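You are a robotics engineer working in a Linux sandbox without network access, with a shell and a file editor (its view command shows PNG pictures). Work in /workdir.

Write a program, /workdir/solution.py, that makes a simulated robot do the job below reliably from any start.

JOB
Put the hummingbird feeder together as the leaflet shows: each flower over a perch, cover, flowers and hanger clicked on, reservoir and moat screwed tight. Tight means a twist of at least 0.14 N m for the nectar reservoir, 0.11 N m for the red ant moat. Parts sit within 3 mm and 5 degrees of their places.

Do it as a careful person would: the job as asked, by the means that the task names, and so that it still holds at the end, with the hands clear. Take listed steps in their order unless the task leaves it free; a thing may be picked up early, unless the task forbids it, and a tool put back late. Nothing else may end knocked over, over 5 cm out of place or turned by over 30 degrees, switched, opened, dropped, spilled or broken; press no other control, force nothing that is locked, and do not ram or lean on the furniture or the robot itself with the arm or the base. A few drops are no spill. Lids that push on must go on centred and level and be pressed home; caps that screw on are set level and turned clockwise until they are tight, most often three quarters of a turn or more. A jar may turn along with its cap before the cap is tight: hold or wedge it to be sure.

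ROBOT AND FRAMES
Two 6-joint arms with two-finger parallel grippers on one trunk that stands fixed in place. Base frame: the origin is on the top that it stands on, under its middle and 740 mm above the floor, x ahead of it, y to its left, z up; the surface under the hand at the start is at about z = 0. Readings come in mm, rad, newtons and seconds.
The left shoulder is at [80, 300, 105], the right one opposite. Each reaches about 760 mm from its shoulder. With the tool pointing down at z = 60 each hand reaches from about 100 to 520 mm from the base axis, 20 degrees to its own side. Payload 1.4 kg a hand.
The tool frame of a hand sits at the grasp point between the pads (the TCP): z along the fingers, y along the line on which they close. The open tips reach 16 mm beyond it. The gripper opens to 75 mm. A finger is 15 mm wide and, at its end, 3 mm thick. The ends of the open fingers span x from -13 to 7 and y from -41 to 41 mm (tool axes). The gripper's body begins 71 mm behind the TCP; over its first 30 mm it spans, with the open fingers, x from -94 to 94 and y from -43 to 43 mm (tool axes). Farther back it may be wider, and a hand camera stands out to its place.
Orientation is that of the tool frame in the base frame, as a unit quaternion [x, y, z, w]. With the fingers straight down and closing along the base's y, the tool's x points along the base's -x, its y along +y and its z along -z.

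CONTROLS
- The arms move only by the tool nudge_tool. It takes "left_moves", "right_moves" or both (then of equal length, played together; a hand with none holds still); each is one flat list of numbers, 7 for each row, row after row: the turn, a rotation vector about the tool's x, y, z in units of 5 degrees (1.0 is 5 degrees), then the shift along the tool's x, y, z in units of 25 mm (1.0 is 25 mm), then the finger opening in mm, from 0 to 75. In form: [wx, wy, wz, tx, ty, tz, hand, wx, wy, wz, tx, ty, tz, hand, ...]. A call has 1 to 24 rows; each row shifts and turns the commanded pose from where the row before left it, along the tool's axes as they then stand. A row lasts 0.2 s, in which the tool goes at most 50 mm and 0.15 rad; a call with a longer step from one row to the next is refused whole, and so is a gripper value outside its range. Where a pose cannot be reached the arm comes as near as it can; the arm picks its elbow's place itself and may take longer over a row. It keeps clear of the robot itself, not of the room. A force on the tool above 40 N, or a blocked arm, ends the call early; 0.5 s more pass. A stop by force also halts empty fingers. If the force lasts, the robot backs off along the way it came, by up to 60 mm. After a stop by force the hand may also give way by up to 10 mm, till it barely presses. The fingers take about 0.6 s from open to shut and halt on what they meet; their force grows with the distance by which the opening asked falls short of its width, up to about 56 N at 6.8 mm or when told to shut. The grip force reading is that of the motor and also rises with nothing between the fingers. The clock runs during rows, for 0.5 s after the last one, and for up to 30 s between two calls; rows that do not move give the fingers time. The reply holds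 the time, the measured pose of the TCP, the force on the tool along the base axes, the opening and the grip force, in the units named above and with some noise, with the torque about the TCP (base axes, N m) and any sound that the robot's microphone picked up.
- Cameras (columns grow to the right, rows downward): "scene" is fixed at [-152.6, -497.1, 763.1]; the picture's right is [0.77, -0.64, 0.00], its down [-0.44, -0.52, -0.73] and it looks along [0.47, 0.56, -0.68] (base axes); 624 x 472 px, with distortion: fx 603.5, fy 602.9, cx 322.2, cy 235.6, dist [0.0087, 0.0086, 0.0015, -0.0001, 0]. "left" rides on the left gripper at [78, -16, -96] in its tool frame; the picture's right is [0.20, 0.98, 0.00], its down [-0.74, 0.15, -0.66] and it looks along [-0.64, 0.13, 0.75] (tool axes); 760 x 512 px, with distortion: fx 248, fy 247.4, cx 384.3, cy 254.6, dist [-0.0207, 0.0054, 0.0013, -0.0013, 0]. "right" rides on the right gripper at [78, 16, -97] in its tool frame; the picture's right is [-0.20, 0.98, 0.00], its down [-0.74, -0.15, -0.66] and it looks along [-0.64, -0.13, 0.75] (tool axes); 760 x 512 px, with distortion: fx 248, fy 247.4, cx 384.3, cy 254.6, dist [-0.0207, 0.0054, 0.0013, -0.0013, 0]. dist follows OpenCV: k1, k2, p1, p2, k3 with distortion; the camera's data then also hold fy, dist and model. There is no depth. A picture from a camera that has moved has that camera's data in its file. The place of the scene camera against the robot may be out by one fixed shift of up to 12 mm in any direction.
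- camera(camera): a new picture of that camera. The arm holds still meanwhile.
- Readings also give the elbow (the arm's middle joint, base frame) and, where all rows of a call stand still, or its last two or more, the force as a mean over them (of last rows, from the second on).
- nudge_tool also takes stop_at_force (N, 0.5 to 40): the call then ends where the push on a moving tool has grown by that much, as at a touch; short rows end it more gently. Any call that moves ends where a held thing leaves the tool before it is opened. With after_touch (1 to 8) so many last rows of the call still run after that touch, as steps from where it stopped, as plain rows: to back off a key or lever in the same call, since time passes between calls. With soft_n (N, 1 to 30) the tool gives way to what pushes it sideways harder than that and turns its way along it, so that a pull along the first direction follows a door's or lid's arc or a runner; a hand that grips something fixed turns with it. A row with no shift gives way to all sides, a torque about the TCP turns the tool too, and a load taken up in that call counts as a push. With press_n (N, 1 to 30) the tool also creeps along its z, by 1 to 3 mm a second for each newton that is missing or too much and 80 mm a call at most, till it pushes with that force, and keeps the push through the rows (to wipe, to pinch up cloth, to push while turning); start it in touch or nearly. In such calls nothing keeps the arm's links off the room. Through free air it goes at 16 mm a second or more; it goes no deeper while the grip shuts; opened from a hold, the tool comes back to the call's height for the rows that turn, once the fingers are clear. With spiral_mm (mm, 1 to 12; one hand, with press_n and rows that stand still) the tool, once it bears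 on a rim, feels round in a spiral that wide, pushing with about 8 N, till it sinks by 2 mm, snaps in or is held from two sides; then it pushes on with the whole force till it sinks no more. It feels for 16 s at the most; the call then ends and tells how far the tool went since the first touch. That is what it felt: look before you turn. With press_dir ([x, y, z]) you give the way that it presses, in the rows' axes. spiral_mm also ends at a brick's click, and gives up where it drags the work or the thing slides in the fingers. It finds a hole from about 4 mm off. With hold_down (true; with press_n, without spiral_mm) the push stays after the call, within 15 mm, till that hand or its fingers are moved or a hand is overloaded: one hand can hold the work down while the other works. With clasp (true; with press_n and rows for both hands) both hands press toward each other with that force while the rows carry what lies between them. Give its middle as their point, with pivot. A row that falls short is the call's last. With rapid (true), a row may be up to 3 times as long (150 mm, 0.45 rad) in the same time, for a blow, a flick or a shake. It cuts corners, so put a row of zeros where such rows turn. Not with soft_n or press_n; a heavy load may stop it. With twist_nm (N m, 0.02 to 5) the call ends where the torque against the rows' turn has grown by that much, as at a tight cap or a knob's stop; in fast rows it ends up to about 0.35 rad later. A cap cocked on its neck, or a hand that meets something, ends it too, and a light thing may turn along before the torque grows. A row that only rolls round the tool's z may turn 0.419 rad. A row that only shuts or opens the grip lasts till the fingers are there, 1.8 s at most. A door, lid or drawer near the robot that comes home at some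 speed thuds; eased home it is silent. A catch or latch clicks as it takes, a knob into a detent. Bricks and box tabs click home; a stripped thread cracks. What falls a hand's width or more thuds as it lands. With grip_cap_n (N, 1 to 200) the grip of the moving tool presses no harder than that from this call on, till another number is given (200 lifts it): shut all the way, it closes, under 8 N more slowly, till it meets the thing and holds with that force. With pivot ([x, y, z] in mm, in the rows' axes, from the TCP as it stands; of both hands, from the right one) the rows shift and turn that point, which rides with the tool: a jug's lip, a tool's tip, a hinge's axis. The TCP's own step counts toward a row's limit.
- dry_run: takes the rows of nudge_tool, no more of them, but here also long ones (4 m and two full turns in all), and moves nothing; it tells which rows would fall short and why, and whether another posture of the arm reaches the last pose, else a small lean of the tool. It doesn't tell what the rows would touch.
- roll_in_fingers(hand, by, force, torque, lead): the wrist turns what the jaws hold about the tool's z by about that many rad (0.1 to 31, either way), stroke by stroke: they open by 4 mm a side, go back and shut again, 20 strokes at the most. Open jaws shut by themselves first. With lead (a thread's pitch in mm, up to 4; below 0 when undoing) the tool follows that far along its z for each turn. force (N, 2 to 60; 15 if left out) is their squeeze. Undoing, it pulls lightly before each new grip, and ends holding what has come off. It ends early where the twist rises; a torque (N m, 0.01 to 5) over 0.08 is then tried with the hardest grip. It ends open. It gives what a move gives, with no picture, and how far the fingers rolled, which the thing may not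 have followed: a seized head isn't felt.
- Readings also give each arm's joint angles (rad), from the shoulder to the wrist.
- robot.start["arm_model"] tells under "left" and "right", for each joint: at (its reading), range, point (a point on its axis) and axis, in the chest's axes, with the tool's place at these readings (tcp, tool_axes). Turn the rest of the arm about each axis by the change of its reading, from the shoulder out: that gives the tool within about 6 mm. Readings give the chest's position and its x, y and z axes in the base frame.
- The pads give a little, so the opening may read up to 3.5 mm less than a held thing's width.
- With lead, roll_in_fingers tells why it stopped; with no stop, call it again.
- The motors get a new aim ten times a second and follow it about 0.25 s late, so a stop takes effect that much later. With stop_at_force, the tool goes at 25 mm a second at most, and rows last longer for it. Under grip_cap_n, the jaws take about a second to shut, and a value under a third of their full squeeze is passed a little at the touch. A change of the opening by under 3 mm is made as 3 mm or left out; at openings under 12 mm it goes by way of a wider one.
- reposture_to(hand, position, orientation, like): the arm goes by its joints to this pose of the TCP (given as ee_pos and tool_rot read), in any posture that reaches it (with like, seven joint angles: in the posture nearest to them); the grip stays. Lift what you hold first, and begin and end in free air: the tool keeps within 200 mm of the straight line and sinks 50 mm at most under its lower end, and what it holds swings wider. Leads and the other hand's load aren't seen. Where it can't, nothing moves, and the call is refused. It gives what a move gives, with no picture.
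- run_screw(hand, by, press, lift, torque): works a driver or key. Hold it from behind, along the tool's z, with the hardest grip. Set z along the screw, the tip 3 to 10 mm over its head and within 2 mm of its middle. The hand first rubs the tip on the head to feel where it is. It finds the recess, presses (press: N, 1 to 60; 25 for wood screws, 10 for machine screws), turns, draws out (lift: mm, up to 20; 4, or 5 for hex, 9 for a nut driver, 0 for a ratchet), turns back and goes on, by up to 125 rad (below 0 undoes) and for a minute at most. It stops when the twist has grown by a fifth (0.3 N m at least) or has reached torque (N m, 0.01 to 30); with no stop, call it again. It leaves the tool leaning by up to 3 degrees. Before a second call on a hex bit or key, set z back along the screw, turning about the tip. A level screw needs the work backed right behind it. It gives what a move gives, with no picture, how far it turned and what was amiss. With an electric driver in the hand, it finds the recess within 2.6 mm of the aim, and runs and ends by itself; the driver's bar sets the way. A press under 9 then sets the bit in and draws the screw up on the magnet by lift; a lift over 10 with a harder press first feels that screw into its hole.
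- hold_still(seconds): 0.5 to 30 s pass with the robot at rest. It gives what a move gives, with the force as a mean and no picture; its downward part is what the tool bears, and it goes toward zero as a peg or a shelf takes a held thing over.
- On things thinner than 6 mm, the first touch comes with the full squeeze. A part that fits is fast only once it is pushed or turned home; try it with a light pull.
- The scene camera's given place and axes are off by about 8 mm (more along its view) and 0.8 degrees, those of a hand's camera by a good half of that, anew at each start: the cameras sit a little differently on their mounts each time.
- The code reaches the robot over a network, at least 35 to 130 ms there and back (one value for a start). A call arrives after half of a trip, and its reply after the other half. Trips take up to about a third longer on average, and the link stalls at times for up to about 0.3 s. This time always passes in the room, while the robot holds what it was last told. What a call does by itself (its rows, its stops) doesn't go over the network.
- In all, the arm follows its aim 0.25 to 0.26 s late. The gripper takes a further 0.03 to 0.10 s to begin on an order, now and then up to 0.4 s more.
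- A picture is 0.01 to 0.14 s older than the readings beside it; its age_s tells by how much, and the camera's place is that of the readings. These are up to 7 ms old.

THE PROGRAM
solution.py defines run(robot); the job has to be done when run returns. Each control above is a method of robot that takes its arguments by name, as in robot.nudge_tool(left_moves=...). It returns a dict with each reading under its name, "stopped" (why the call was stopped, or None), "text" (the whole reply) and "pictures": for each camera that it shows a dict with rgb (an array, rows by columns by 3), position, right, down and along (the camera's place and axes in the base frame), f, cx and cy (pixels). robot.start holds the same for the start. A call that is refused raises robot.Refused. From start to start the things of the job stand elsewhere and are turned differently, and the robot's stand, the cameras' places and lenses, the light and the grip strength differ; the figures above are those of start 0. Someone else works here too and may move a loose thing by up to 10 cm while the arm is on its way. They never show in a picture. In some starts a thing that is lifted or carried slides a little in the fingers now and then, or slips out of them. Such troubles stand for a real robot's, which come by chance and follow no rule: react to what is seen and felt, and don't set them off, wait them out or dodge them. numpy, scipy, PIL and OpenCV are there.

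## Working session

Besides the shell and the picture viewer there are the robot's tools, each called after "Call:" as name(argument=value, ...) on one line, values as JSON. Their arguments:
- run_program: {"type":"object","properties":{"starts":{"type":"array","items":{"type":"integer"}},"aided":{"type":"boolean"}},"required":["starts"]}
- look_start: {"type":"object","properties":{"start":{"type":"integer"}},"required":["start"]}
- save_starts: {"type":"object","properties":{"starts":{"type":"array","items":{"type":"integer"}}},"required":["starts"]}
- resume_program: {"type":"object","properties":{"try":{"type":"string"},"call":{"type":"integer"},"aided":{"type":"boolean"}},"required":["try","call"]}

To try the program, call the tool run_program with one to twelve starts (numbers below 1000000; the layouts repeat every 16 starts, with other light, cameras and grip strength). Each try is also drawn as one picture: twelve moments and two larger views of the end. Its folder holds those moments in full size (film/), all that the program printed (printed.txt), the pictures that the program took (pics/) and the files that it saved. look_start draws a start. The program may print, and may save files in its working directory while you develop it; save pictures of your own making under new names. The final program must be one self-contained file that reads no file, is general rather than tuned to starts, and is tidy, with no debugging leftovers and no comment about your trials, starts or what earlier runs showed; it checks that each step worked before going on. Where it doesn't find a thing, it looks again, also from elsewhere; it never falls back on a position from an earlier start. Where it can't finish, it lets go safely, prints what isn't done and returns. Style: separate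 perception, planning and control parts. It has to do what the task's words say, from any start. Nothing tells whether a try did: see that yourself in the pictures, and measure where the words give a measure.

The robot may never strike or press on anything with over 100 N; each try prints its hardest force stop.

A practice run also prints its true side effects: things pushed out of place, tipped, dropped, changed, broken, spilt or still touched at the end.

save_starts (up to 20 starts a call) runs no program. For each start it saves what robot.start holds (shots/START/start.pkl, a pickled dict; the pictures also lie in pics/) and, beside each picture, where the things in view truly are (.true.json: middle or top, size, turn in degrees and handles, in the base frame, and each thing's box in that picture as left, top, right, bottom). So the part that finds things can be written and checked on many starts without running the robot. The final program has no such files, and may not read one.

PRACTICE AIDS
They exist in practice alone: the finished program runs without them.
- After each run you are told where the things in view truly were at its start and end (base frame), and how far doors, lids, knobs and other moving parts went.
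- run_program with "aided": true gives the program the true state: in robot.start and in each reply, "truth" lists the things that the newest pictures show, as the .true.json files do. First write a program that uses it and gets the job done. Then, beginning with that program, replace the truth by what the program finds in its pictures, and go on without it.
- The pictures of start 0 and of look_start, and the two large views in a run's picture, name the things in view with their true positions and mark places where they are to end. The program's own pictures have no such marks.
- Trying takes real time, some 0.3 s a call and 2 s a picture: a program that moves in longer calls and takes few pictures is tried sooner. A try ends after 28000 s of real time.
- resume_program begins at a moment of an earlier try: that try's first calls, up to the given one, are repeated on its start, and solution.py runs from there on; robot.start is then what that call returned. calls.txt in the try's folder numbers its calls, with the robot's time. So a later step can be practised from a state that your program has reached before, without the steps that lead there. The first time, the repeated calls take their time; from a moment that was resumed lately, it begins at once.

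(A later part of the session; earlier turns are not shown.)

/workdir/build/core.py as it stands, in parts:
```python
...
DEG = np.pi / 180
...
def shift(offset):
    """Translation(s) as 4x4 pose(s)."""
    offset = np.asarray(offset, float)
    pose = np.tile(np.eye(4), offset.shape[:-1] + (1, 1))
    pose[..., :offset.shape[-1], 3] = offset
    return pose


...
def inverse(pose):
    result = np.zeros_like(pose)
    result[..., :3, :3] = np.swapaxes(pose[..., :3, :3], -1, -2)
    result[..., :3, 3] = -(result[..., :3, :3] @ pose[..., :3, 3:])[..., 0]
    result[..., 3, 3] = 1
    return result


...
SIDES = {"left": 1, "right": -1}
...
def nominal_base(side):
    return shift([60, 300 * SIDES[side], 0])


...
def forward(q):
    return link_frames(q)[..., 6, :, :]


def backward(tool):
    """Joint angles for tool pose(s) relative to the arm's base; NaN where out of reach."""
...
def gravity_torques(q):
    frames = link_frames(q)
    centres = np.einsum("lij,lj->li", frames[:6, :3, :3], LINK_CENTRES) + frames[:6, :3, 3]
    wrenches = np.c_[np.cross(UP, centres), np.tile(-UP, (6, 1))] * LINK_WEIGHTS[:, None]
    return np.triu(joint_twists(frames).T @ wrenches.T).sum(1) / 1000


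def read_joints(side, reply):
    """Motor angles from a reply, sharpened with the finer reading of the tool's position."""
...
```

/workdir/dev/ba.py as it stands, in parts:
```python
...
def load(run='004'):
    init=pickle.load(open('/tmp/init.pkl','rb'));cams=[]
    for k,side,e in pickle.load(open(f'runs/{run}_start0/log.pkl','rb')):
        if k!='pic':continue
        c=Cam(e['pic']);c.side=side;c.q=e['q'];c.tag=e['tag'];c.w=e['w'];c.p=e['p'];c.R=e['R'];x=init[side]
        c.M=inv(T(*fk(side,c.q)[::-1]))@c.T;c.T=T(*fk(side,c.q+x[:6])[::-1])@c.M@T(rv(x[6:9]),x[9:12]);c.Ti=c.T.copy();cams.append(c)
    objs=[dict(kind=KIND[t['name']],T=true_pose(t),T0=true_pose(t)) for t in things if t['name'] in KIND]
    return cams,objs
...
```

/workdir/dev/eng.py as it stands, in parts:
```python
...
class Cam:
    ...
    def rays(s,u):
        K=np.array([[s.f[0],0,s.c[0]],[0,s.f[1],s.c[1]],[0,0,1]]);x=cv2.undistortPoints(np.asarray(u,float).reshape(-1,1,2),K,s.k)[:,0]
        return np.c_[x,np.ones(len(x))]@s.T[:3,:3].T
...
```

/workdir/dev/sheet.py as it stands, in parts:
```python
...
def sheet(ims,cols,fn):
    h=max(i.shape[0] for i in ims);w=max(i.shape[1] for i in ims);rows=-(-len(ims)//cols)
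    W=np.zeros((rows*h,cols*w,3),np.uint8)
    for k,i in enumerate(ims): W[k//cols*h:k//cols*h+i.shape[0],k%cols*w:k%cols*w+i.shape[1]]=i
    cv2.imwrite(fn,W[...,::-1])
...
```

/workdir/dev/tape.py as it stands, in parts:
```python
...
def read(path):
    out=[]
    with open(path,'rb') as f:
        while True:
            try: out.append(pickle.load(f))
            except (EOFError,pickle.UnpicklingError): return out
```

Call:
run_program(starts=[2,3,6,8,10,11,12,14], aided=true)

```text
start 2: the program ran to its end; ended at 62 s after 42 calls; force stops 0; side effects: none; picture: runs/040_start2/film.png
truly, at the start (base frame, mm): feeder basin middle [314.0, -204.0, 13.0], turned -180.0 degrees; white baffle ring middle [157.0, -186.0, 9.0], turned -79.0 degrees; green perch middle [139.0, 99.0, 10.0], turned -38.0 degrees; green perch middle [451.0, 212.0, 10.0], turned 80.0 degrees; green perch middle [81.0, -445.0, 10.0], turned 22.0 degrees; green perch middle [541.0, -446.0, 10.0], turned -80.0 degrees; feeder cover middle [406.0, 51.0, 15.0], turned -97.0 degrees; yellow flower port middle [159.0, -83.0, 11.0], turned -35.0 degrees; yellow flower port middle [274.0, -363.0, 11.0], turned 137.0 degrees; yellow flower port middle [253.0, -100.0, 11.0], turned -9.0 degrees; yellow flower port middle [176.0, -308.0, 11.0], turned -62.0 degrees; nectar reservoir middle [327.0, -576.0, 29.0], turned -34.0 degrees; red ant moat middle [449.0, -163.0, 20.0], turned 38.0 degrees; hanger middle [329.0, -76.0, 8.0], turned 2.0 degrees; drying block middle [410.0, -350.0, 13.0], turned -90.0 degrees; leaflet middle [614.0, -180.0, 133.0], turned -90.0 degrees
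truly, at the end (base frame, mm): feeder basin middle [314.0, -204.0, 13.0], turned -180.0 degrees; green perch middle [139.0, 99.0, 10.0], turned -38.0 degrees; green perch middle [451.0, 212.0, 10.0], turned 80.0 degrees; green perch middle [81.0, -445.0, 10.0], turned 22.0 degrees; green perch middle [541.0, -446.0, 10.0], turned -80.0 degrees; feeder cover middle [406.0, 51.0, 15.0], turned -97.0 degrees; yellow flower port middle [159.0, -83.0, 11.0], turned -35.0 degrees; yellow flower port middle [274.0, -363.0, 11.0], turned 137.0 degrees; yellow flower port middle [176.0, -308.0, 11.0], turned -62.0 degrees; nectar reservoir middle [327.0, -576.0, 29.0], turned -34.0 degrees; red ant moat middle [449.0, -163.0, 20.0], turned 38.0 degrees; hanger middle [329.0, -76.0, 8.0], turned 2.0 degrees; drying block middle [410.0, -350.0, 13.0], turned -90.0 degrees; leaflet middle [614.0, -180.0, 133.0], turned -90.0 degrees
begin 1798309385.099354
end 1798309427.644949 42.54559516906738

start 3: the program ran to its end; ended at 60 s after 42 calls; force stops 0; side effects: none; picture: runs/040_start3/film.png
truly, at the start (base frame, mm): feeder basin middle [263.0, -73.0, 13.0], turned 61.0 degrees; white baffle ring middle [501.0, -208.0, 9.0], turned 172.0 degrees; green perch middle [224.0, 364.0, 10.0], turned 14.0 degrees; green perch middle [179.0, 188.0, 10.0], turned 50.0 degrees; green perch middle [401.0, -391.0, 10.0], turned 128.0 degrees; green perch middle [309.0, -529.0, 10.0], turned 42.0 degrees; feeder cover middle [407.0, 154.0, 15.0], turned 107.0 degrees; yellow flower port middle [255.0, -304.0, 11.0], turned 51.0 degrees; yellow flower port middle [177.0, -404.0, 11.0], turned 18.0 degrees; yellow flower port middle [314.0, -251.0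, 11.0], turned 108.0 degrees; yellow flower port middle [481.0, -19.0, 11.0], turned -14.0 degrees; nectar reservoir middle [489.0, -365.0, 29.0], turned 84.0 degrees; red ant moat middle [623.0, -413.0, 20.0], turned 161.0 degrees; hanger middle [460.0, -89.0, 8.0], turned 117.0 degrees; drying block middle [460.0, -300.0, 13.0], turned -90.0 degrees; leaflet middle [664.0, -130.0, 133.0], turned -90.0 degrees
truly, at the end (base frame, mm): feeder basin middle [263.0, -73.0, 13.0], turned 61.0 degrees; white baffle ring middle [501.0, -208.0, 9.0], turned 172.0 degrees; green perch middle [224.0, 364.0, 10.0], turned 14.0 degrees; green perch middle [179.0, 188.0, 10.0], turned 50.0 degrees; green perch middle [401.0, -391.0, 10.0], turned 128.0 degrees; green perch middle [309.0, -529.0, 10.0], turned 42.0 degrees; feeder cover middle [407.0, 154.0, 15.0], turned 107.0 degrees; yellow flower port middle [255.0, -304.0, 11.0], turned 51.0 degrees; yellow flower port middle [177.0, -404.0, 11.0], turned 18.0 degrees; yellow flower port middle [314.0, -251.0, 11.0], turned 108.0 degrees; yellow flower port middle [481.0, -19.0, 11.0], turned -14.0 degrees; nectar reservoir middle [489.0, -365.0, 29.0], turned 84.0 degrees; red ant moat middle [623.0, -413.0, 20.0], turned 161.0 degrees; hanger middle [460.0, -89.0, 8.0], turned 117.0 degrees; drying block middle [460.0, -300.0, 13.0], turned -90.0 degrees; leaflet middle [664.0, -130.0, 133.0], turned -90.0 degrees
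begin 1798309405.828502
end 1798309443.6769032 37.84840154647827

start 6: the program ran to its end; ended at 60 s after 42 calls; force stops 0; side effects: none; picture: runs/040_start6/film.png
truly, at the start (base frame, mm): feeder basin middle [350.0, -30.0, 13.0], turned -90.0 degrees; white baffle ring middle [174.0, 327.0, 9.0], turned -5.0 degrees; green perch middle [324.0, 451.0, 10.0], turned -96.0 degrees; green perch middle [545.0, 325.0, 10.0], turned -169.0 degrees; green perch middle [565.0, -212.0, 10.0], turned -178.0 degrees; green perch middle [283.0, -320.0, 10.0], turned 60.0 degrees; feeder cover middle [425.0, 208.0, 15.0], turned -88.0 degrees; yellow flower port middle [169.0, -71.0, 11.0], turned -65.0 degrees; yellow flower port middle [237.0, -409.0, 11.0], turned -22.0 degrees; yellow flower port middle [249.0, 130.0, 11.0], turned 70.0 degrees; nectar reservoir middle [596.0, -333.0, 29.0], turned -177.0 degrees; red ant moat middle [686.0, -269.0, 20.0], turned 22.0 degrees; hanger middle [334.0, 98.0, 8.0], turned 89.0 degrees; drying block middle [460.0, -200.0, 13.0], turned -90.0 degrees; leaflet middle [660.0, 49.0, 133.0], turned -88.0 degrees
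truly, at the end (base frame, mm): feeder basin middle [350.0, -30.0, 13.0], turned -90.0 degrees; white baffle ring middle [174.0, 327.0, 9.0], turned -5.0 degrees; green perch middle [324.0, 451.0, 10.0], turned -96.0 degrees; green perch middle [545.0, 325.0, 10.0], turned -169.0 degrees; green perch middle [565.0, -212.0, 10.0], turned -178.0 degrees; green perch middle [283.0, -320.0, 10.0], turned 60.0 degrees; feeder cover middle [425.0, 208.0, 15.0], turned -88.0 degrees; yellow flower port middle [237.0, -409.0, 11.0], turned -22.0 degrees; yellow flower port middle [238.0, -224.0, 11.0], turned 162.0 degrees; yellow flower port middle [249.0, 130.0, 11.0], turned 70.0 degrees; nectar reservoir middle [596.0, -333.0, 29.0], turned -177.0 degrees; red ant moat middle [686.0, -269.0, 20.0], turned 22.0 degrees; hanger middle [334.0, 98.0, 8.0], turned 89.0 degrees; drying block middle [460.0, -200.0, 13.0], turned -90.0 degrees; leaflet middle [660.0, 49.0, 133.0], turned -88.0 degrees
begin 1798309403.2056057
end 1798309441.4565237 38.2509183883667

start 8: the program ran to its end; ended at 61 s after 42 calls; force stops 0; side effects: none; picture: runs/040_start8/film.png
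truly, at the start (base frame, mm): feeder basin middle [261.0, 261.0, 13.0], turned -114.0 degrees; white baffle ring middle [382.0, 425.0, 9.0], turned 151.0 degrees; green perch middle [536.0, 602.0, 10.0], turned 76.0 degrees; green perch middle [422.0, 607.0, 10.0], turned 164.0 degrees; green perch middle [273.0, -1.0, 10.0], turned -37.0 degrees; green perch middle [403.0, 291.0, 10.0], turned 40.0 degrees; feeder cover middle [124.0, 636.0, 15.0], turned 14.0 degrees; yellow flower port middle [375.0, -170.0, 11.0], turned 170.0 degrees; yellow flower port middle [236.0, 130.0, 11.0], turned -98.0 degrees; yellow flower port middle [183.0, -93.0, 11.0], turned -161.0 degrees; yellow flower port middle [529.0, 4.0, 11.0], turned 170.0 degrees; nectar reservoir middle [389.0, 70.0, 29.0], turned 168.0 degrees; red ant moat middle [608.0, 7.0, 20.0], turned -57.0 degrees; hanger middle [486.0, 296.0, 8.0], turned 125.0 degrees; drying block middle [478.0, 126.0, 13.0], turned -80.0 degrees; leaflet middle [664.0, 270.0, 133.0], turned -90.0 degrees
truly, at the end (base frame, mm): feeder basin middle [261.0, 261.0, 13.0], turned -114.0 degrees; white baffle ring middle [382.0, 425.0, 9.0], turned 151.0 degrees; green perch middle [536.0, 602.0, 10.0], turned 76.0 degrees; green perch middle [422.0, 607.0, 10.0], turned 164.0 degrees; green perch middle [403.0, 291.0, 10.0], turned 40.0 degrees; feeder cover middle [124.0, 636.0, 15.0], turned 14.0 degrees; yellow flower port middle [375.0, -170.0, 11.0], turned 170.0 degrees; yellow flower port middle [183.0, -93.0, 11.0], turned -161.0 degrees; yellow flower port middle [529.0, 4.0, 11.0], turned 170.0 degrees; nectar reservoir middle [389.0, 70.0, 29.0], turned 168.0 degrees; red ant moat middle [608.0, 7.0,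 20.0], turned -57.0 degrees; hanger middle [486.0, 296.0, 8.0], turned 125.0 degrees; drying block middle [478.0, 126.0, 13.0], turned -80.0 degrees; leaflet middle [664.0, 270.0, 133.0], turned -90.0 degrees
begin 1798309405.5691855
end 1798309443.5244234 37.95523810386658

start 10: the program ran to its end; ended at 60 s after 42 calls; force stops 0; side effects: none; picture: runs/040_start10/film.png
truly, at the start (base frame, mm): feeder basin middle [240.0, 62.0, 13.0], turned 75.0 degrees; white baffle ring middle [218.0, 221.0, 9.0], turned -111.0 degrees; green perch middle [231.0, 385.0, 10.0], turned 123.0 degrees; green perch middle [35.0, 125.0, 10.0], turned -9.0 degrees; green perch middle [99.0, 50.0, 10.0], turned 2.0 degrees; green perch middle [508.0, -284.0, 10.0], turned -134.0 degrees; feeder cover middle [414.0, 318.0, 15.0], turned -1.0 degrees; yellow flower port middle [406.0, -5.0, 11.0], turned -14.0 degrees; yellow flower port middle [325.0, -392.0, 11.0], turned 78.0 degrees; yellow flower port middle [227.0, -83.0, 11.0], turned -159.0 degrees; yellow flower port middle [189.0, -332.0, 11.0], turned -126.0 degrees; nectar reservoir middle [460.0, 110.0, 29.0], turned 167.0 degrees; red ant moat middle [297.0, -271.0, 20.0], turned -36.0 degrees; hanger middle [284.0, -166.0, 8.0], turned 142.0 degrees; drying block middle [410.0, -150.0, 13.0], turned -90.0 degrees; leaflet middle [614.0, 20.0, 133.0], turned -90.0 degrees
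truly, at the end (base frame, mm): feeder basin middle [240.0, 62.0, 13.0], turned 75.0 degrees; white baffle ring middle [218.0, 221.0, 9.0], turned -111.0 degrees; green perch middle [231.0, 385.0, 10.0], turned 123.0 degrees; green perch middle [35.0, 125.0, 10.0], turned -9.0 degrees; green perch middle [99.0, 50.0, 10.0], turned 2.0 degrees; green perch middle [508.0, -284.0, 10.0], turned -134.0 degrees; feeder cover middle [414.0, 318.0, 15.0], turned -1.0 degrees; yellow flower port middle [406.0, -5.0, 11.0], turned -14.0 degrees; yellow flower port middle [325.0, -392.0, 11.0], turned 78.0 degrees; yellow flower port middle [227.0, -83.0, 11.0], turned -159.0 degrees; yellow flower port middle [189.0, -332.0, 11.0], turned -126.0 degrees; nectar reservoir middle [460.0, 110.0, 29.0], turned 167.0 degrees; red ant moat middle [297.0, -271.0, 20.0], turned -36.0 degrees; hanger middle [284.0, -166.0, 8.0], turned 142.0 degrees; drying block middle [410.0, -150.0, 13.0], turned -90.0 degrees; leaflet middle [614.0, 20.0, 133.0], turned -90.0 degrees
begin 1798309401.5882235
end 1798309439.827196 38.238972663879395

start 11: the program ran to its end; ended at 59 s after 42 calls; force stops 0; side effects: none; picture: runs/040_start11/film.png
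truly, at the start (base frame, mm): feeder basin middle [369.0, 10.0, 13.0], turned -28.0 degrees; white baffle ring middle [136.0, -48.0, 9.0], turned -1.0 degrees; green perch middle [292.0, -274.0, 10.0], turned -11.0 degrees; green perch middle [195.0, 101.0, 10.0], turned 140.0 degrees; green perch middle [651.0, -447.0, 10.0], turned -18.0 degrees; green perch middle [397.0, -372.0, 10.0], turned -35.0 degrees; feeder cover middle [310.0, 235.0, 15.0], turned -127.0 degrees; yellow flower port middle [238.0, -95.0, 11.0], turned 41.0 degrees; yellow flower port middle [400.0, -250.0, 11.0], turned -39.0 degrees; yellow flower port middle [760.0, -203.0, 11.0], turned -137.0 degrees; yellow flower port middle [558.0, -518.0, 11.0], turned -69.0 degrees; nectar reservoir middle [541.0, -329.0, 29.0], turned -169.0 degrees; red ant moat middle [731.0, -283.0, 20.0], turned 36.0 degrees; hanger middle [416.0, -154.0, 8.0], turned -40.0 degrees; drying block middle [608.0, -170.0, 13.0], turned -45.0 degrees; leaflet middle [631.0, 87.0, 133.0], turned -46.0 degrees
truly, at the end (base frame, mm): feeder basin middle [369.0, 10.0, 13.0], turned -28.0 degrees; white baffle ring middle [136.0, -48.0, 9.0], turned -1.0 degrees; green perch middle [292.0, -274.0, 10.0], turned -11.0 degrees; green perch middle [195.0, 101.0, 10.0], turned 140.0 degrees; green perch middle [651.0, -447.0, 10.0], turned -18.0 degrees; green perch middle [397.0, -372.0, 10.0], turned -35.0 degrees; feeder cover middle [310.0, 235.0, 15.0], turned -127.0 degrees; yellow flower port middle [238.0, -95.0, 11.0], turned 41.0 degrees; yellow flower port middle [400.0, -250.0, 11.0], turned -39.0 degrees; yellow flower port middle [760.0, -203.0, 11.0], turned -137.0 degrees; yellow flower port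 middle [558.0, -518.0, 11.0], turned -69.0 degrees; nectar reservoir middle [541.0, -329.0, 29.0], turned -169.0 degrees; red ant moat middle [731.0, -283.0, 20.0], turned 36.0 degrees; hanger middle [416.0, -154.0, 8.0], turned -40.0 degrees; drying block middle [608.0, -170.0, 13.0], turned -45.0 degrees; leaflet middle [631.0, 87.0, 133.0], turned -46.0 degrees
begin 1798309385.2934096
end 1798309427.647015 42.35360598564148

start 12: the program ran to its end; ended at 59 s after 42 calls; force stops 0; side effects: none; picture: runs/040_start12/film.png
truly, at the start (base frame, mm): feeder basin middle [425.0, -122.0, 13.0], turned -86.0 degrees; white baffle ring middle [173.0, 80.0, 9.0], turned -18.0 degrees; green perch middle [182.0, -45.0, 10.0], turned 74.0 degrees; green perch middle [225.0, 292.0, 10.0], turned -60.0 degrees; green perch middle [142.0, -346.0, 10.0], turned -75.0 degrees; green perch middle [342.0, -545.0, 10.0], turned 38.0 degrees; feeder cover middle [403.0, 150.0, 15.0], turned -58.0 degrees; yellow flower port middle [299.0, -223.0, 11.0], turned -8.0 degrees; yellow flower port middle [272.0, -332.0, 11.0], turned -93.0 degrees; yellow flower port middle [241.0, -255.0, 11.0], turned -164.0 degrees; yellow flower port middle [208.0, -360.0, 11.0], turned -136.0 degrees; nectar reservoir middle [415.0, -357.0, 29.0], turned -115.0 degrees; red ant moat middle [601.0, -412.0, 20.0], turned 47.0 degrees; hanger middle [244.0, -150.0, 8.0], turned 7.0 degrees; drying block middle [394.0, -274.0, 13.0], turned -116.0 degrees; leaflet middle [664.0, -130.0, 133.0], turned -90.0 degrees
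truly, at the end (base frame, mm): feeder basin middle [425.0, -122.0, 13.0], turned -86.0 degrees; white baffle ring middle [173.0, 80.0, 9.0], turned -18.0 degrees; green perch middle [225.0, 292.0, 10.0], turned -60.0 degrees; green perch middle [142.0, -346.0, 10.0], turned -75.0 degrees; green perch middle [342.0, -545.0, 10.0], turned 38.0 degrees; feeder cover middle [403.0, 150.0, 15.0], turned -58.0 degrees; yellow flower port middle [299.0, -223.0, 11.0], turned -8.0 degrees; yellow flower port middle [272.0, -332.0, 11.0], turned -93.0 degrees; yellow flower port middle [241.0, -255.0, 11.0], turned -164.0 degrees; yellow flower port middle [208.0, -360.0, 11.0], turned -136.0 degrees; nectar reservoir middle [415.0, -357.0, 29.0], turned -115.0 degrees; red ant moat middle [601.0, -412.0, 20.0], turned 47.0 degrees; hanger middle [244.0, -150.0, 8.0], turned 7.0 degrees; drying block middle [394.0, -274.0, 13.0], turned -116.0 degrees; leaflet middle [664.0, -130.0, 133.0], turned -90.0 degrees
begin 1798309381.0225012
end 1798309421.5790439 40.55654287338257

start 14: the program ran to its end; ended at 59 s after 42 calls; force stops 0; side effects: none; picture: runs/040_start14/film.png
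truly, at the start (base frame, mm): feeder basin middle [376.0, -42.0, 13.0], turned -1.0 degrees; white baffle ring middle [260.0, -197.0, 9.0], turned 39.0 degrees; green perch middle [-29.0, 109.0, 10.0], turned 82.0 degrees; green perch middle [47.0, -90.0, 10.0], turned 147.0 degrees; green perch middle [494.0, -397.0, 10.0], turned 95.0 degrees; green perch middle [314.0, -360.0, 10.0], turned 16.0 degrees; feeder cover middle [189.0, 161.0, 15.0], turned 88.0 degrees; yellow flower port middle [613.0, -383.0, 11.0], turned 22.0 degrees; yellow flower port middle [702.0, -351.0, 11.0], turned 72.0 degrees; yellow flower port middle [350.0, -235.0, 11.0], turned -177.0 degrees; yellow flower port middle [667.0, -245.0, 11.0], turned -138.0 degrees; nectar reservoir middle [368.0, -428.0, 29.0], turned 63.0 degrees; red ant moat middle [729.0, -177.0, 20.0], turned 24.0 degrees; hanger middle [198.0, -109.0, 8.0], turned -123.0 degrees; drying block middle [537.0, -170.0, 13.0], turned -45.0 degrees; leaflet middle [561.0, 95.0, 133.0], turned -45.0 degrees
truly, at the end (base frame, mm): feeder basin middle [376.0, -42.0, 13.0], turned -1.0 degrees; white baffle ring middle [260.0, -197.0, 9.0], turned 39.0 degrees; green perch middle [-29.0, 109.0, 10.0], turned 82.0 degrees; green perch middle [47.0, -90.0, 10.0], turned 147.0 degrees; green perch middle [494.0, -397.0, 10.0], turned 95.0 degrees; green perch middle [314.0, -360.0, 10.0], turned 16.0 degrees; feeder cover middle [189.0, 161.0, 15.0], turned 88.0 degrees; yellow flower port middle [613.0, -383.0, 11.0], turned 22.0 degrees; yellow flower port middle [702.0, -351.0, 11.0], turned 72.0 degrees; yellow flower port middle [350.0, -235.0, 11.0], turned -177.0 degrees; yellow flower port middle [667.0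, -245.0, 11.0], turned -138.0 degrees; nectar reservoir middle [368.0, -428.0, 29.0], turned 63.0 degrees; red ant moat middle [729.0, -177.0, 20.0], turned 24.0 degrees; hanger middle [198.0, -109.0, 8.0], turned -123.0 degrees; drying block middle [537.0, -170.0, 13.0], turned -45.0 degrees; leaflet middle [561.0, 95.0, 133.0], turned -45.0 degrees
begin 1798309381.2358854
end 1798309422.9024549 41.66656970977783
```

```bash
cd /workdir; python3 - <<'E'
import sys;sys.path[:0]=['/workdir/build','/workdir/dev']
from core import *
import pickle,glob,tape
from sheet import sheet
np.set_printoptions(suppress=True,precision=2,linewidth=160)
def camT(p):
    C=shift(p['position']);U,_,V=np.linalg.svd(np.array([p['right'],p['down'],p['along']]).T);C[:3,:3]=U@V;return C
big=[];small=[]
for f in sorted(glob.glob('runs/040*/tape.pkl')):
    T=tape.read(f);d0=T[0][2];M={};off={}
    for s in SIDES:
        Xt=nominal_base(s)@forward(read_joints(s,d0));C=camT(d0['pictures'][s]);M[s]=inverse(Xt)@C;M[s][:3,3]=[78.2,-16.4*SIDES[s],-96.4];off[s]=C[:3,3]-(Xt@M[s])[:3,3]
    B=[];S=[]
    for (n,kw,d,note),prev in zip(T[1:],T):
        tag,s,a,b=note
        if n=='camera' and kw['camera']!='scene':
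            q=backward(inverse(nominal_base(s))@shift(-off[s])@camT(d['pictures'][s])@inverse(M[s]));B.append((b-a,q-b,gravity_torques(q),read_joints(s,prev[2])-q))
        if tag=='small': S.append((b-a,read_joints(s,d)-b))
    big.append(B);small.append(S)
    if '14' in f[-12:]: sheet([cv2.resize(d['pictures'][kw['camera']]['rgb'][::-1,::-1],None,fx=.62,fy=.62,interpolation=cv2.INTER_AREA) for n,kw,d,_ in T if n=='camera' and kw['camera']!='scene'],3,'/tmp/s.png')
big=np.array(big)/DEG;small=np.array(small)/DEG
print('creep',abs(big[:,:,3]).mean((0,1)))
for k in range(12): print(k,big[0,k,0].round(0),big[:,k,1].mean(0),big[:,k,1].std(0))
for k in range(6): print(k,small[0,k,0],small[:,k,1].mean(0),small[:,k,1].std(0))
print((big[:,:,1]*np.sign(big[:,:,0])).reshape(8,2,6,6).mean(2).reshape(8,12))
E
```

```text
creep [0.07 0.05 0.06 0.05 0.07 0.08]
0 [-15. -37.  25.  -1. -15. -46.] [ 0.11  0.16 -0.07 -0.16  0.53  0.5 ] [0.18 0.17 0.2  0.23 0.11 0.17]
1 [ 15.  -7.  -1. -16.  15.  46.] [-0.01  0.27 -0.07  0.65 -0.31 -0.37] [0.23 0.14 0.21 0.14 0.21 0.22]
2 [-46.   3.   1.   6.   7.  13.] [ 0.18 -0.04 -0.03 -0.45 -0.32 -0.31] [0.19 0.1  0.11 0.11 0.1  0.15]
3 [-17.   4.   9.  10.  -4.  18.] [ 0.23 -0.2  -0.1  -0.25  0.42 -0.29] [0.21 0.16 0.26 0.21 0.2  0.24]
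4 [  40.   -5.    5.    1.  -14. -108.] [ 0.05  0.08 -0.14 -0.33  0.43  0.65] [0.14 0.12 0.16 0.14 0.11 0.15]
5 [ 23.  11. -20.  -4.  12.  77.] [ 0.15  0.12 -0.15  0.45 -0.26 -0.19] [0.16 0.13 0.22 0.15 0.13 0.19]
6 [ 15. -37.  25.  -1.  15.  45.] [-0.1   0.13 -0.12  0.25 -0.49 -0.54] [0.2  0.17 0.22 0.23 0.1  0.24]
7 [-15.  -7.  -1. -16. -15. -46.] [-0.03  0.15  0.04  0.58  0.34  0.33] [0.27 0.22 0.36 0.17 0.29 0.17]
8 [ 46.   3.   1.   6.  -7. -13.] [-0.04  0.03 -0.14 -0.37  0.32  0.46] [0.21 0.18 0.24 0.17 0.2  0.16]
9 [ 17.   4.   9.  10.   4. -18.] [-0.25 -0.04 -0.24 -0.21 -0.46  0.25] [0.21 0.17 0.19 0.16 0.11 0.19]
10 [-40.  -5.   5.   1.  14. 108.] [-0.12  0.04 -0.12 -0.22 -0.49 -0.77] [0.19 0.21 0.15 0.14 0.15 0.27]
11 [-23.  11. -20.  -4. -12. -77.] [-0.08  0.14 -0.2   0.44  0.34  0.27] [0.19 0.18 0.22 0.11 0.11 0.15]
0 [ 0.08  0.19  0.08 -0.6   0.41  0.2 ] [ 0.02  0.05 -0.26  0.56 -0.44 -0.35] [0.15 0.11 0.07 0.04 0.19 0.15]
1 [-0.39  0.14  0.13  0.93 -0.38  0.42] [ 0.15  0.06 -0.27 -0.26 -0.02 -0.33] [0.04 0.11 0.12 0.15 0.09 0.1 ]
2 [ 0.14 -0.37 -0.32 -0.06 -0.01 -0.76] [ 0.04  0.3  -0.2  -0.12 -0.04  0.3 ] [0.12 0.14 0.13 0.16 0.09 0.13]
3 [-0.28 -0.11  0.12 -0.59  1.46  1.29] [ 0.16  0.24 -0.3   0.41 -0.39 -0.37] [0.09 0.1  0.12 0.14 0.17 0.14]
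4 [-0.17 -0.29 -0.04  0.12 -1.38 -1.05] [ 0.2   0.41 -0.25  0.28  0.52  0.6 ] [0.1  0.1  0.12 0.1  0.16 0.13]
5 [ 1.83 -0.2  -0.18  2.53  0.64  0.66] [ 0.08  0.23 -0.15 -0.4  -0.03  0.02] [0.21 0.05 0.09 0.13 0.12 0.12]
[[-0.22 -0.08 -0.07 -0.29 -0.44 -0.28  0.12  0.12  0.03 -0.28 -0.25 -0.64]
 [-0.07 -0.13  0.06 -0.34 -0.37 -0.39 -0.12 -0.04  0.02 -0.32 -0.6  -0.45]
 [-0.05 -0.14 -0.11 -0.3  -0.31 -0.43 -0.14 -0.09 -0.05 -0.35 -0.36 -0.41]
 [-0.08 -0.11 -0.15 -0.32 -0.43 -0.3  -0.01 -0.08 -0.24 -0.27 -0.34 -0.47]
 [-0.06 -0.09 -0.05 -0.35 -0.44 -0.41  0.05 -0.08 -0.18 -0.38 -0.43 -0.33]
 [-0.01 -0.05 -0.02 -0.37 -0.34 -0.43 -0.04 -0.03 -0.09 -0.43 -0.37 -0.32]
 [ 0.02 -0.03  0.1  -0.39 -0.28 -0.27  0.01  0.   -0.12 -0.44 -0.4  -0.37]
 [ 0.03 -0.21  0.07 -0.44 -0.42 -0.54 -0.08 -0.06  0.01 -0.33 -0.51 -0.52]]
```

View /tmp/s.png

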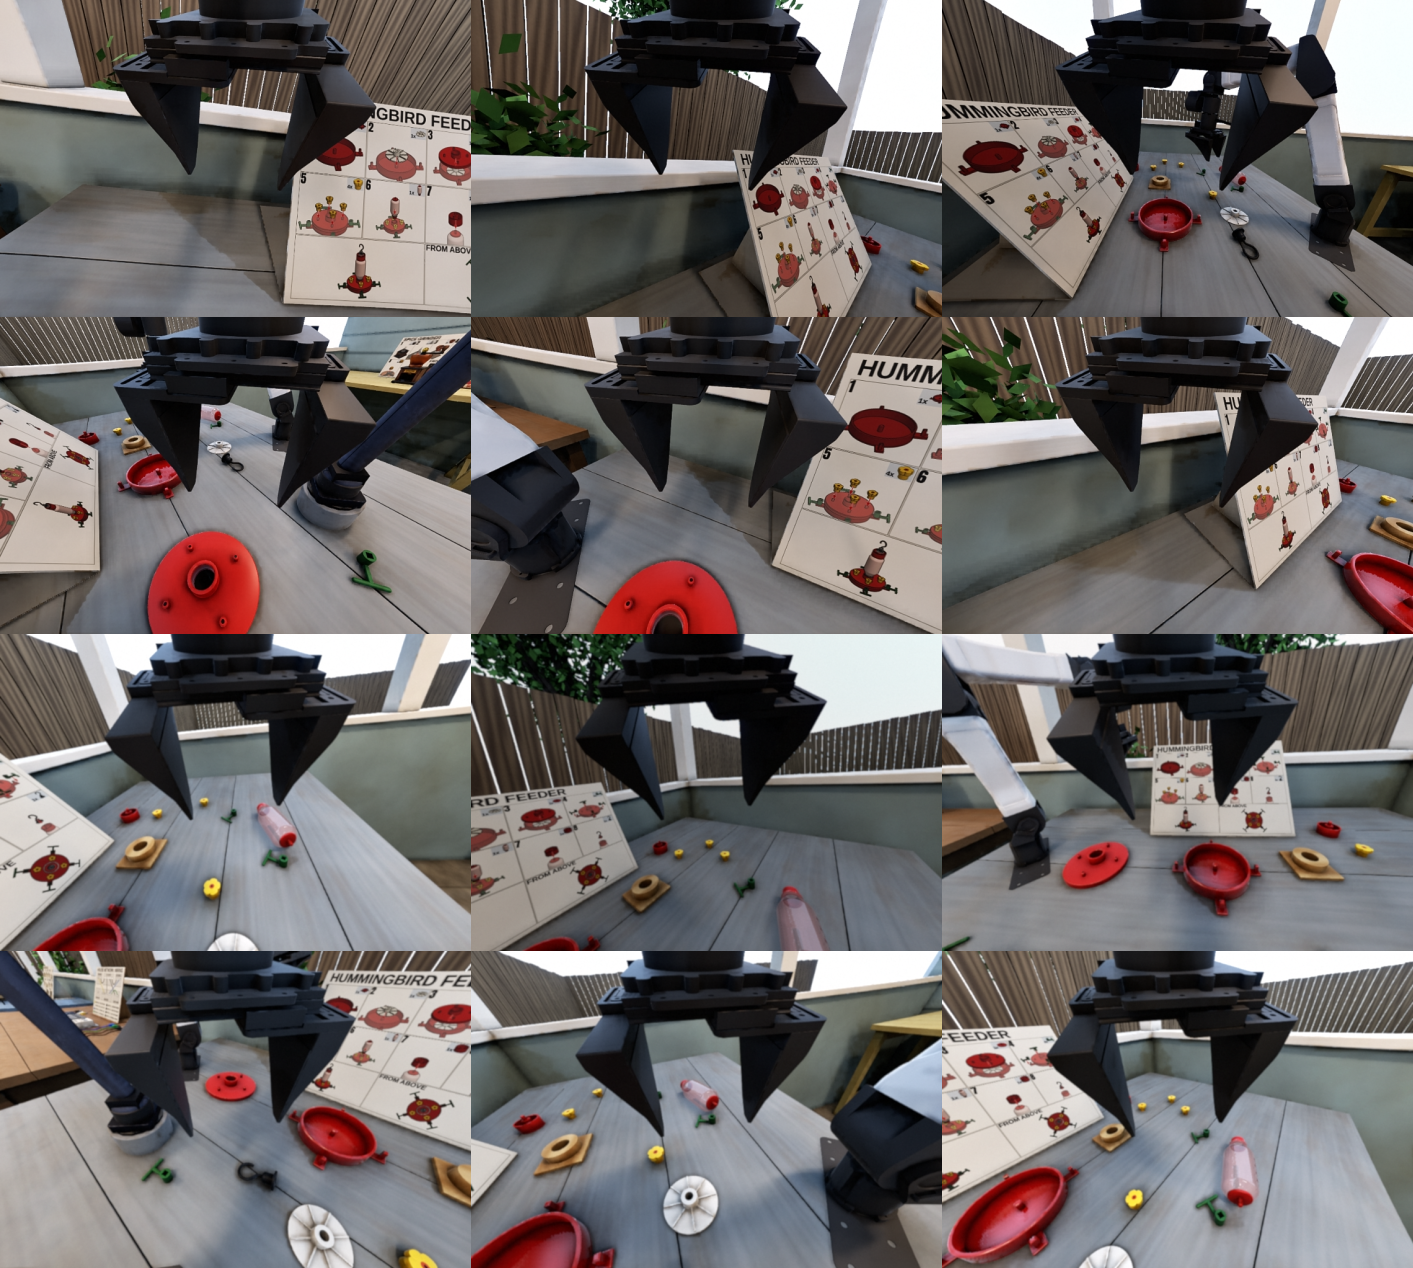

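```bash
cd /workdir; python3 - <<'E'
import sys;sys.path[:0]=['/workdir/build','/workdir/dev']
from core import *
import pickle
from eng import Cam
np.set_printoptions(suppress=True,precision=1,linewidth=160)
def back(s,side,pts,ox,oy):
    d=pickle.load(open(f'shots/{s}/start.pkl','rb'));c=Cam(d['pictures'][side]);c.T=inverse(nominal_base(side)@forward(read_joints(side,d)))@c.T
    for name,u,ax,v in pts:
        r=c.rays([[(u[0]-ox+.5)/1.7+100-.5,(u[1]-oy+.5)/1.7+190-.5]])[0];p=c.T[:3,3]+r*(v*(SIDES[side] if ax==1 else 1)-c.T[ax,3])/r[ax];print(name,p*[1,SIDES[side],1],end='; ')
    print()
back(8,'left',[('Atip',(368,573),1,-37.5),('Atipb',(370,598),1,-37.5),('Aback',(305,920),1,-37.5),('Ain1',(258,783),1,-37.5),('Ain1',(258,783),0,8),('Ain2',(225,827),0,8),('Abend',(327,622),0,8),('Ao1',(110,772),0,8),('Ao2',(80,817),0,8),('Aob',(172,937),0,-40),
 ('Btip',(620,618),1,37.5),('Btipb',(607,643),1,37.5),('Bback',(590,875),1,37.5),('Bin',(758,888),1,37.5),('Bin',(758,888),0,8),('Bbend',(685,712),0,8),('Bo1',(795,830),0,8),('Bo2',(866,925),0,8),('Bpl',(525,885),0,8),('Bpl2',(562,875),0,8)],0,547)
back(2,'right',[('Atip',(1548,37),1,-37.5),('Atipb',(1545,62),1,-37.5),('Aback',(1612,387),1,-37.5),('Ain1',(1649,250),1,-37.5),('Ain1',(1649,250),0,8),('Ain2',(1675,297),0,8),('Abend',(1585,85),0,8),('Ao1',(1790,238),0,8),('Ao2',(1820,283),0,8),('Aob',(1735,400),0,-40),
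 ('Btip',(1297,82),1,37.5),('Btipb',(1310,110),1,37.5),('Bback',(1326,343),1,37.5),('Bin',(1160,357),1,37.5),('Bin',(1160,357),0,8),('Bbend',(1240,160),0,8),('Bo1',(1140,262),0,8),('Bo2',(1053,402),0,8),('Bpl',(1392,352),0,8),('Bpl2',(1358,343),0,8)],952,0)
E
```

```text
Atip [  5.6 -37.5  20.4]; Atipb [ -7.2 -37.5  25.3]; Aback [-61.1 -37.5 -56.6]; Ain1 [ 16.4 -37.5 -61.1]; Ain1 [  8.  -40.5 -56.4]; Ain2 [  8.  -42.3 -64.5]; Abend [  8.  -41.6 -10. ]; Ao1 [  8.  -63.4 -57.3]; Ao2 [  8.  -62.8 -65.1]; Aob [-40.  -60.9 -67.8]; Btip [16.4 37.5  2.5]; Btipb [ 6.8 37.5  2.7]; Bback [-34.1  37.5 -49. ]; Bin [ 21.7  37.5 -72.6]; Bin [  8.   50.4 -66.7]; Bbend [  8.   52.5 -23.5]; Bo1 [  8.   66.2 -54.2]; Bo2 [  8.   69.9 -71.7]; Bpl [  8.    5.9 -69.3]; Bpl2 [  8.   12.6 -67.2]; 
Atip [ -0.1 -37.5  21.9]; Atipb [-15.8 -37.5  29.9]; Aback [-67.4 -37.5 -59.1]; Ain1 [ 10.4 -37.5 -60.9]; Ain1 [  8.  -38.3 -59.5]; Ain2 [  8.  -39.2 -67.6]; Abend [  8.  -39.5 -14.7]; Ao1 [  8.  -59.9 -60.2]; Ao2 [  8.  -59.7 -67.6]; Aob [-40.  -58.2 -70.3]; Btip [14.1 37.5 -0.5]; Btipb [ 4.  37.5 -1.5]; Bback [-35.8  37.5 -52.8]; Bin [ 19.1  37.5 -74.3]; Bin [  8.   47.7 -70. ]; Bbend [  8.   50.2 -22.9]; Bo1 [  8.   63.6 -50.1]; Bo2 [  8.   65.2 -75.9]; Bpl [  8.    5.2 -72. ]; Bpl2 [  8.   11.1 -70.3]; 
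```

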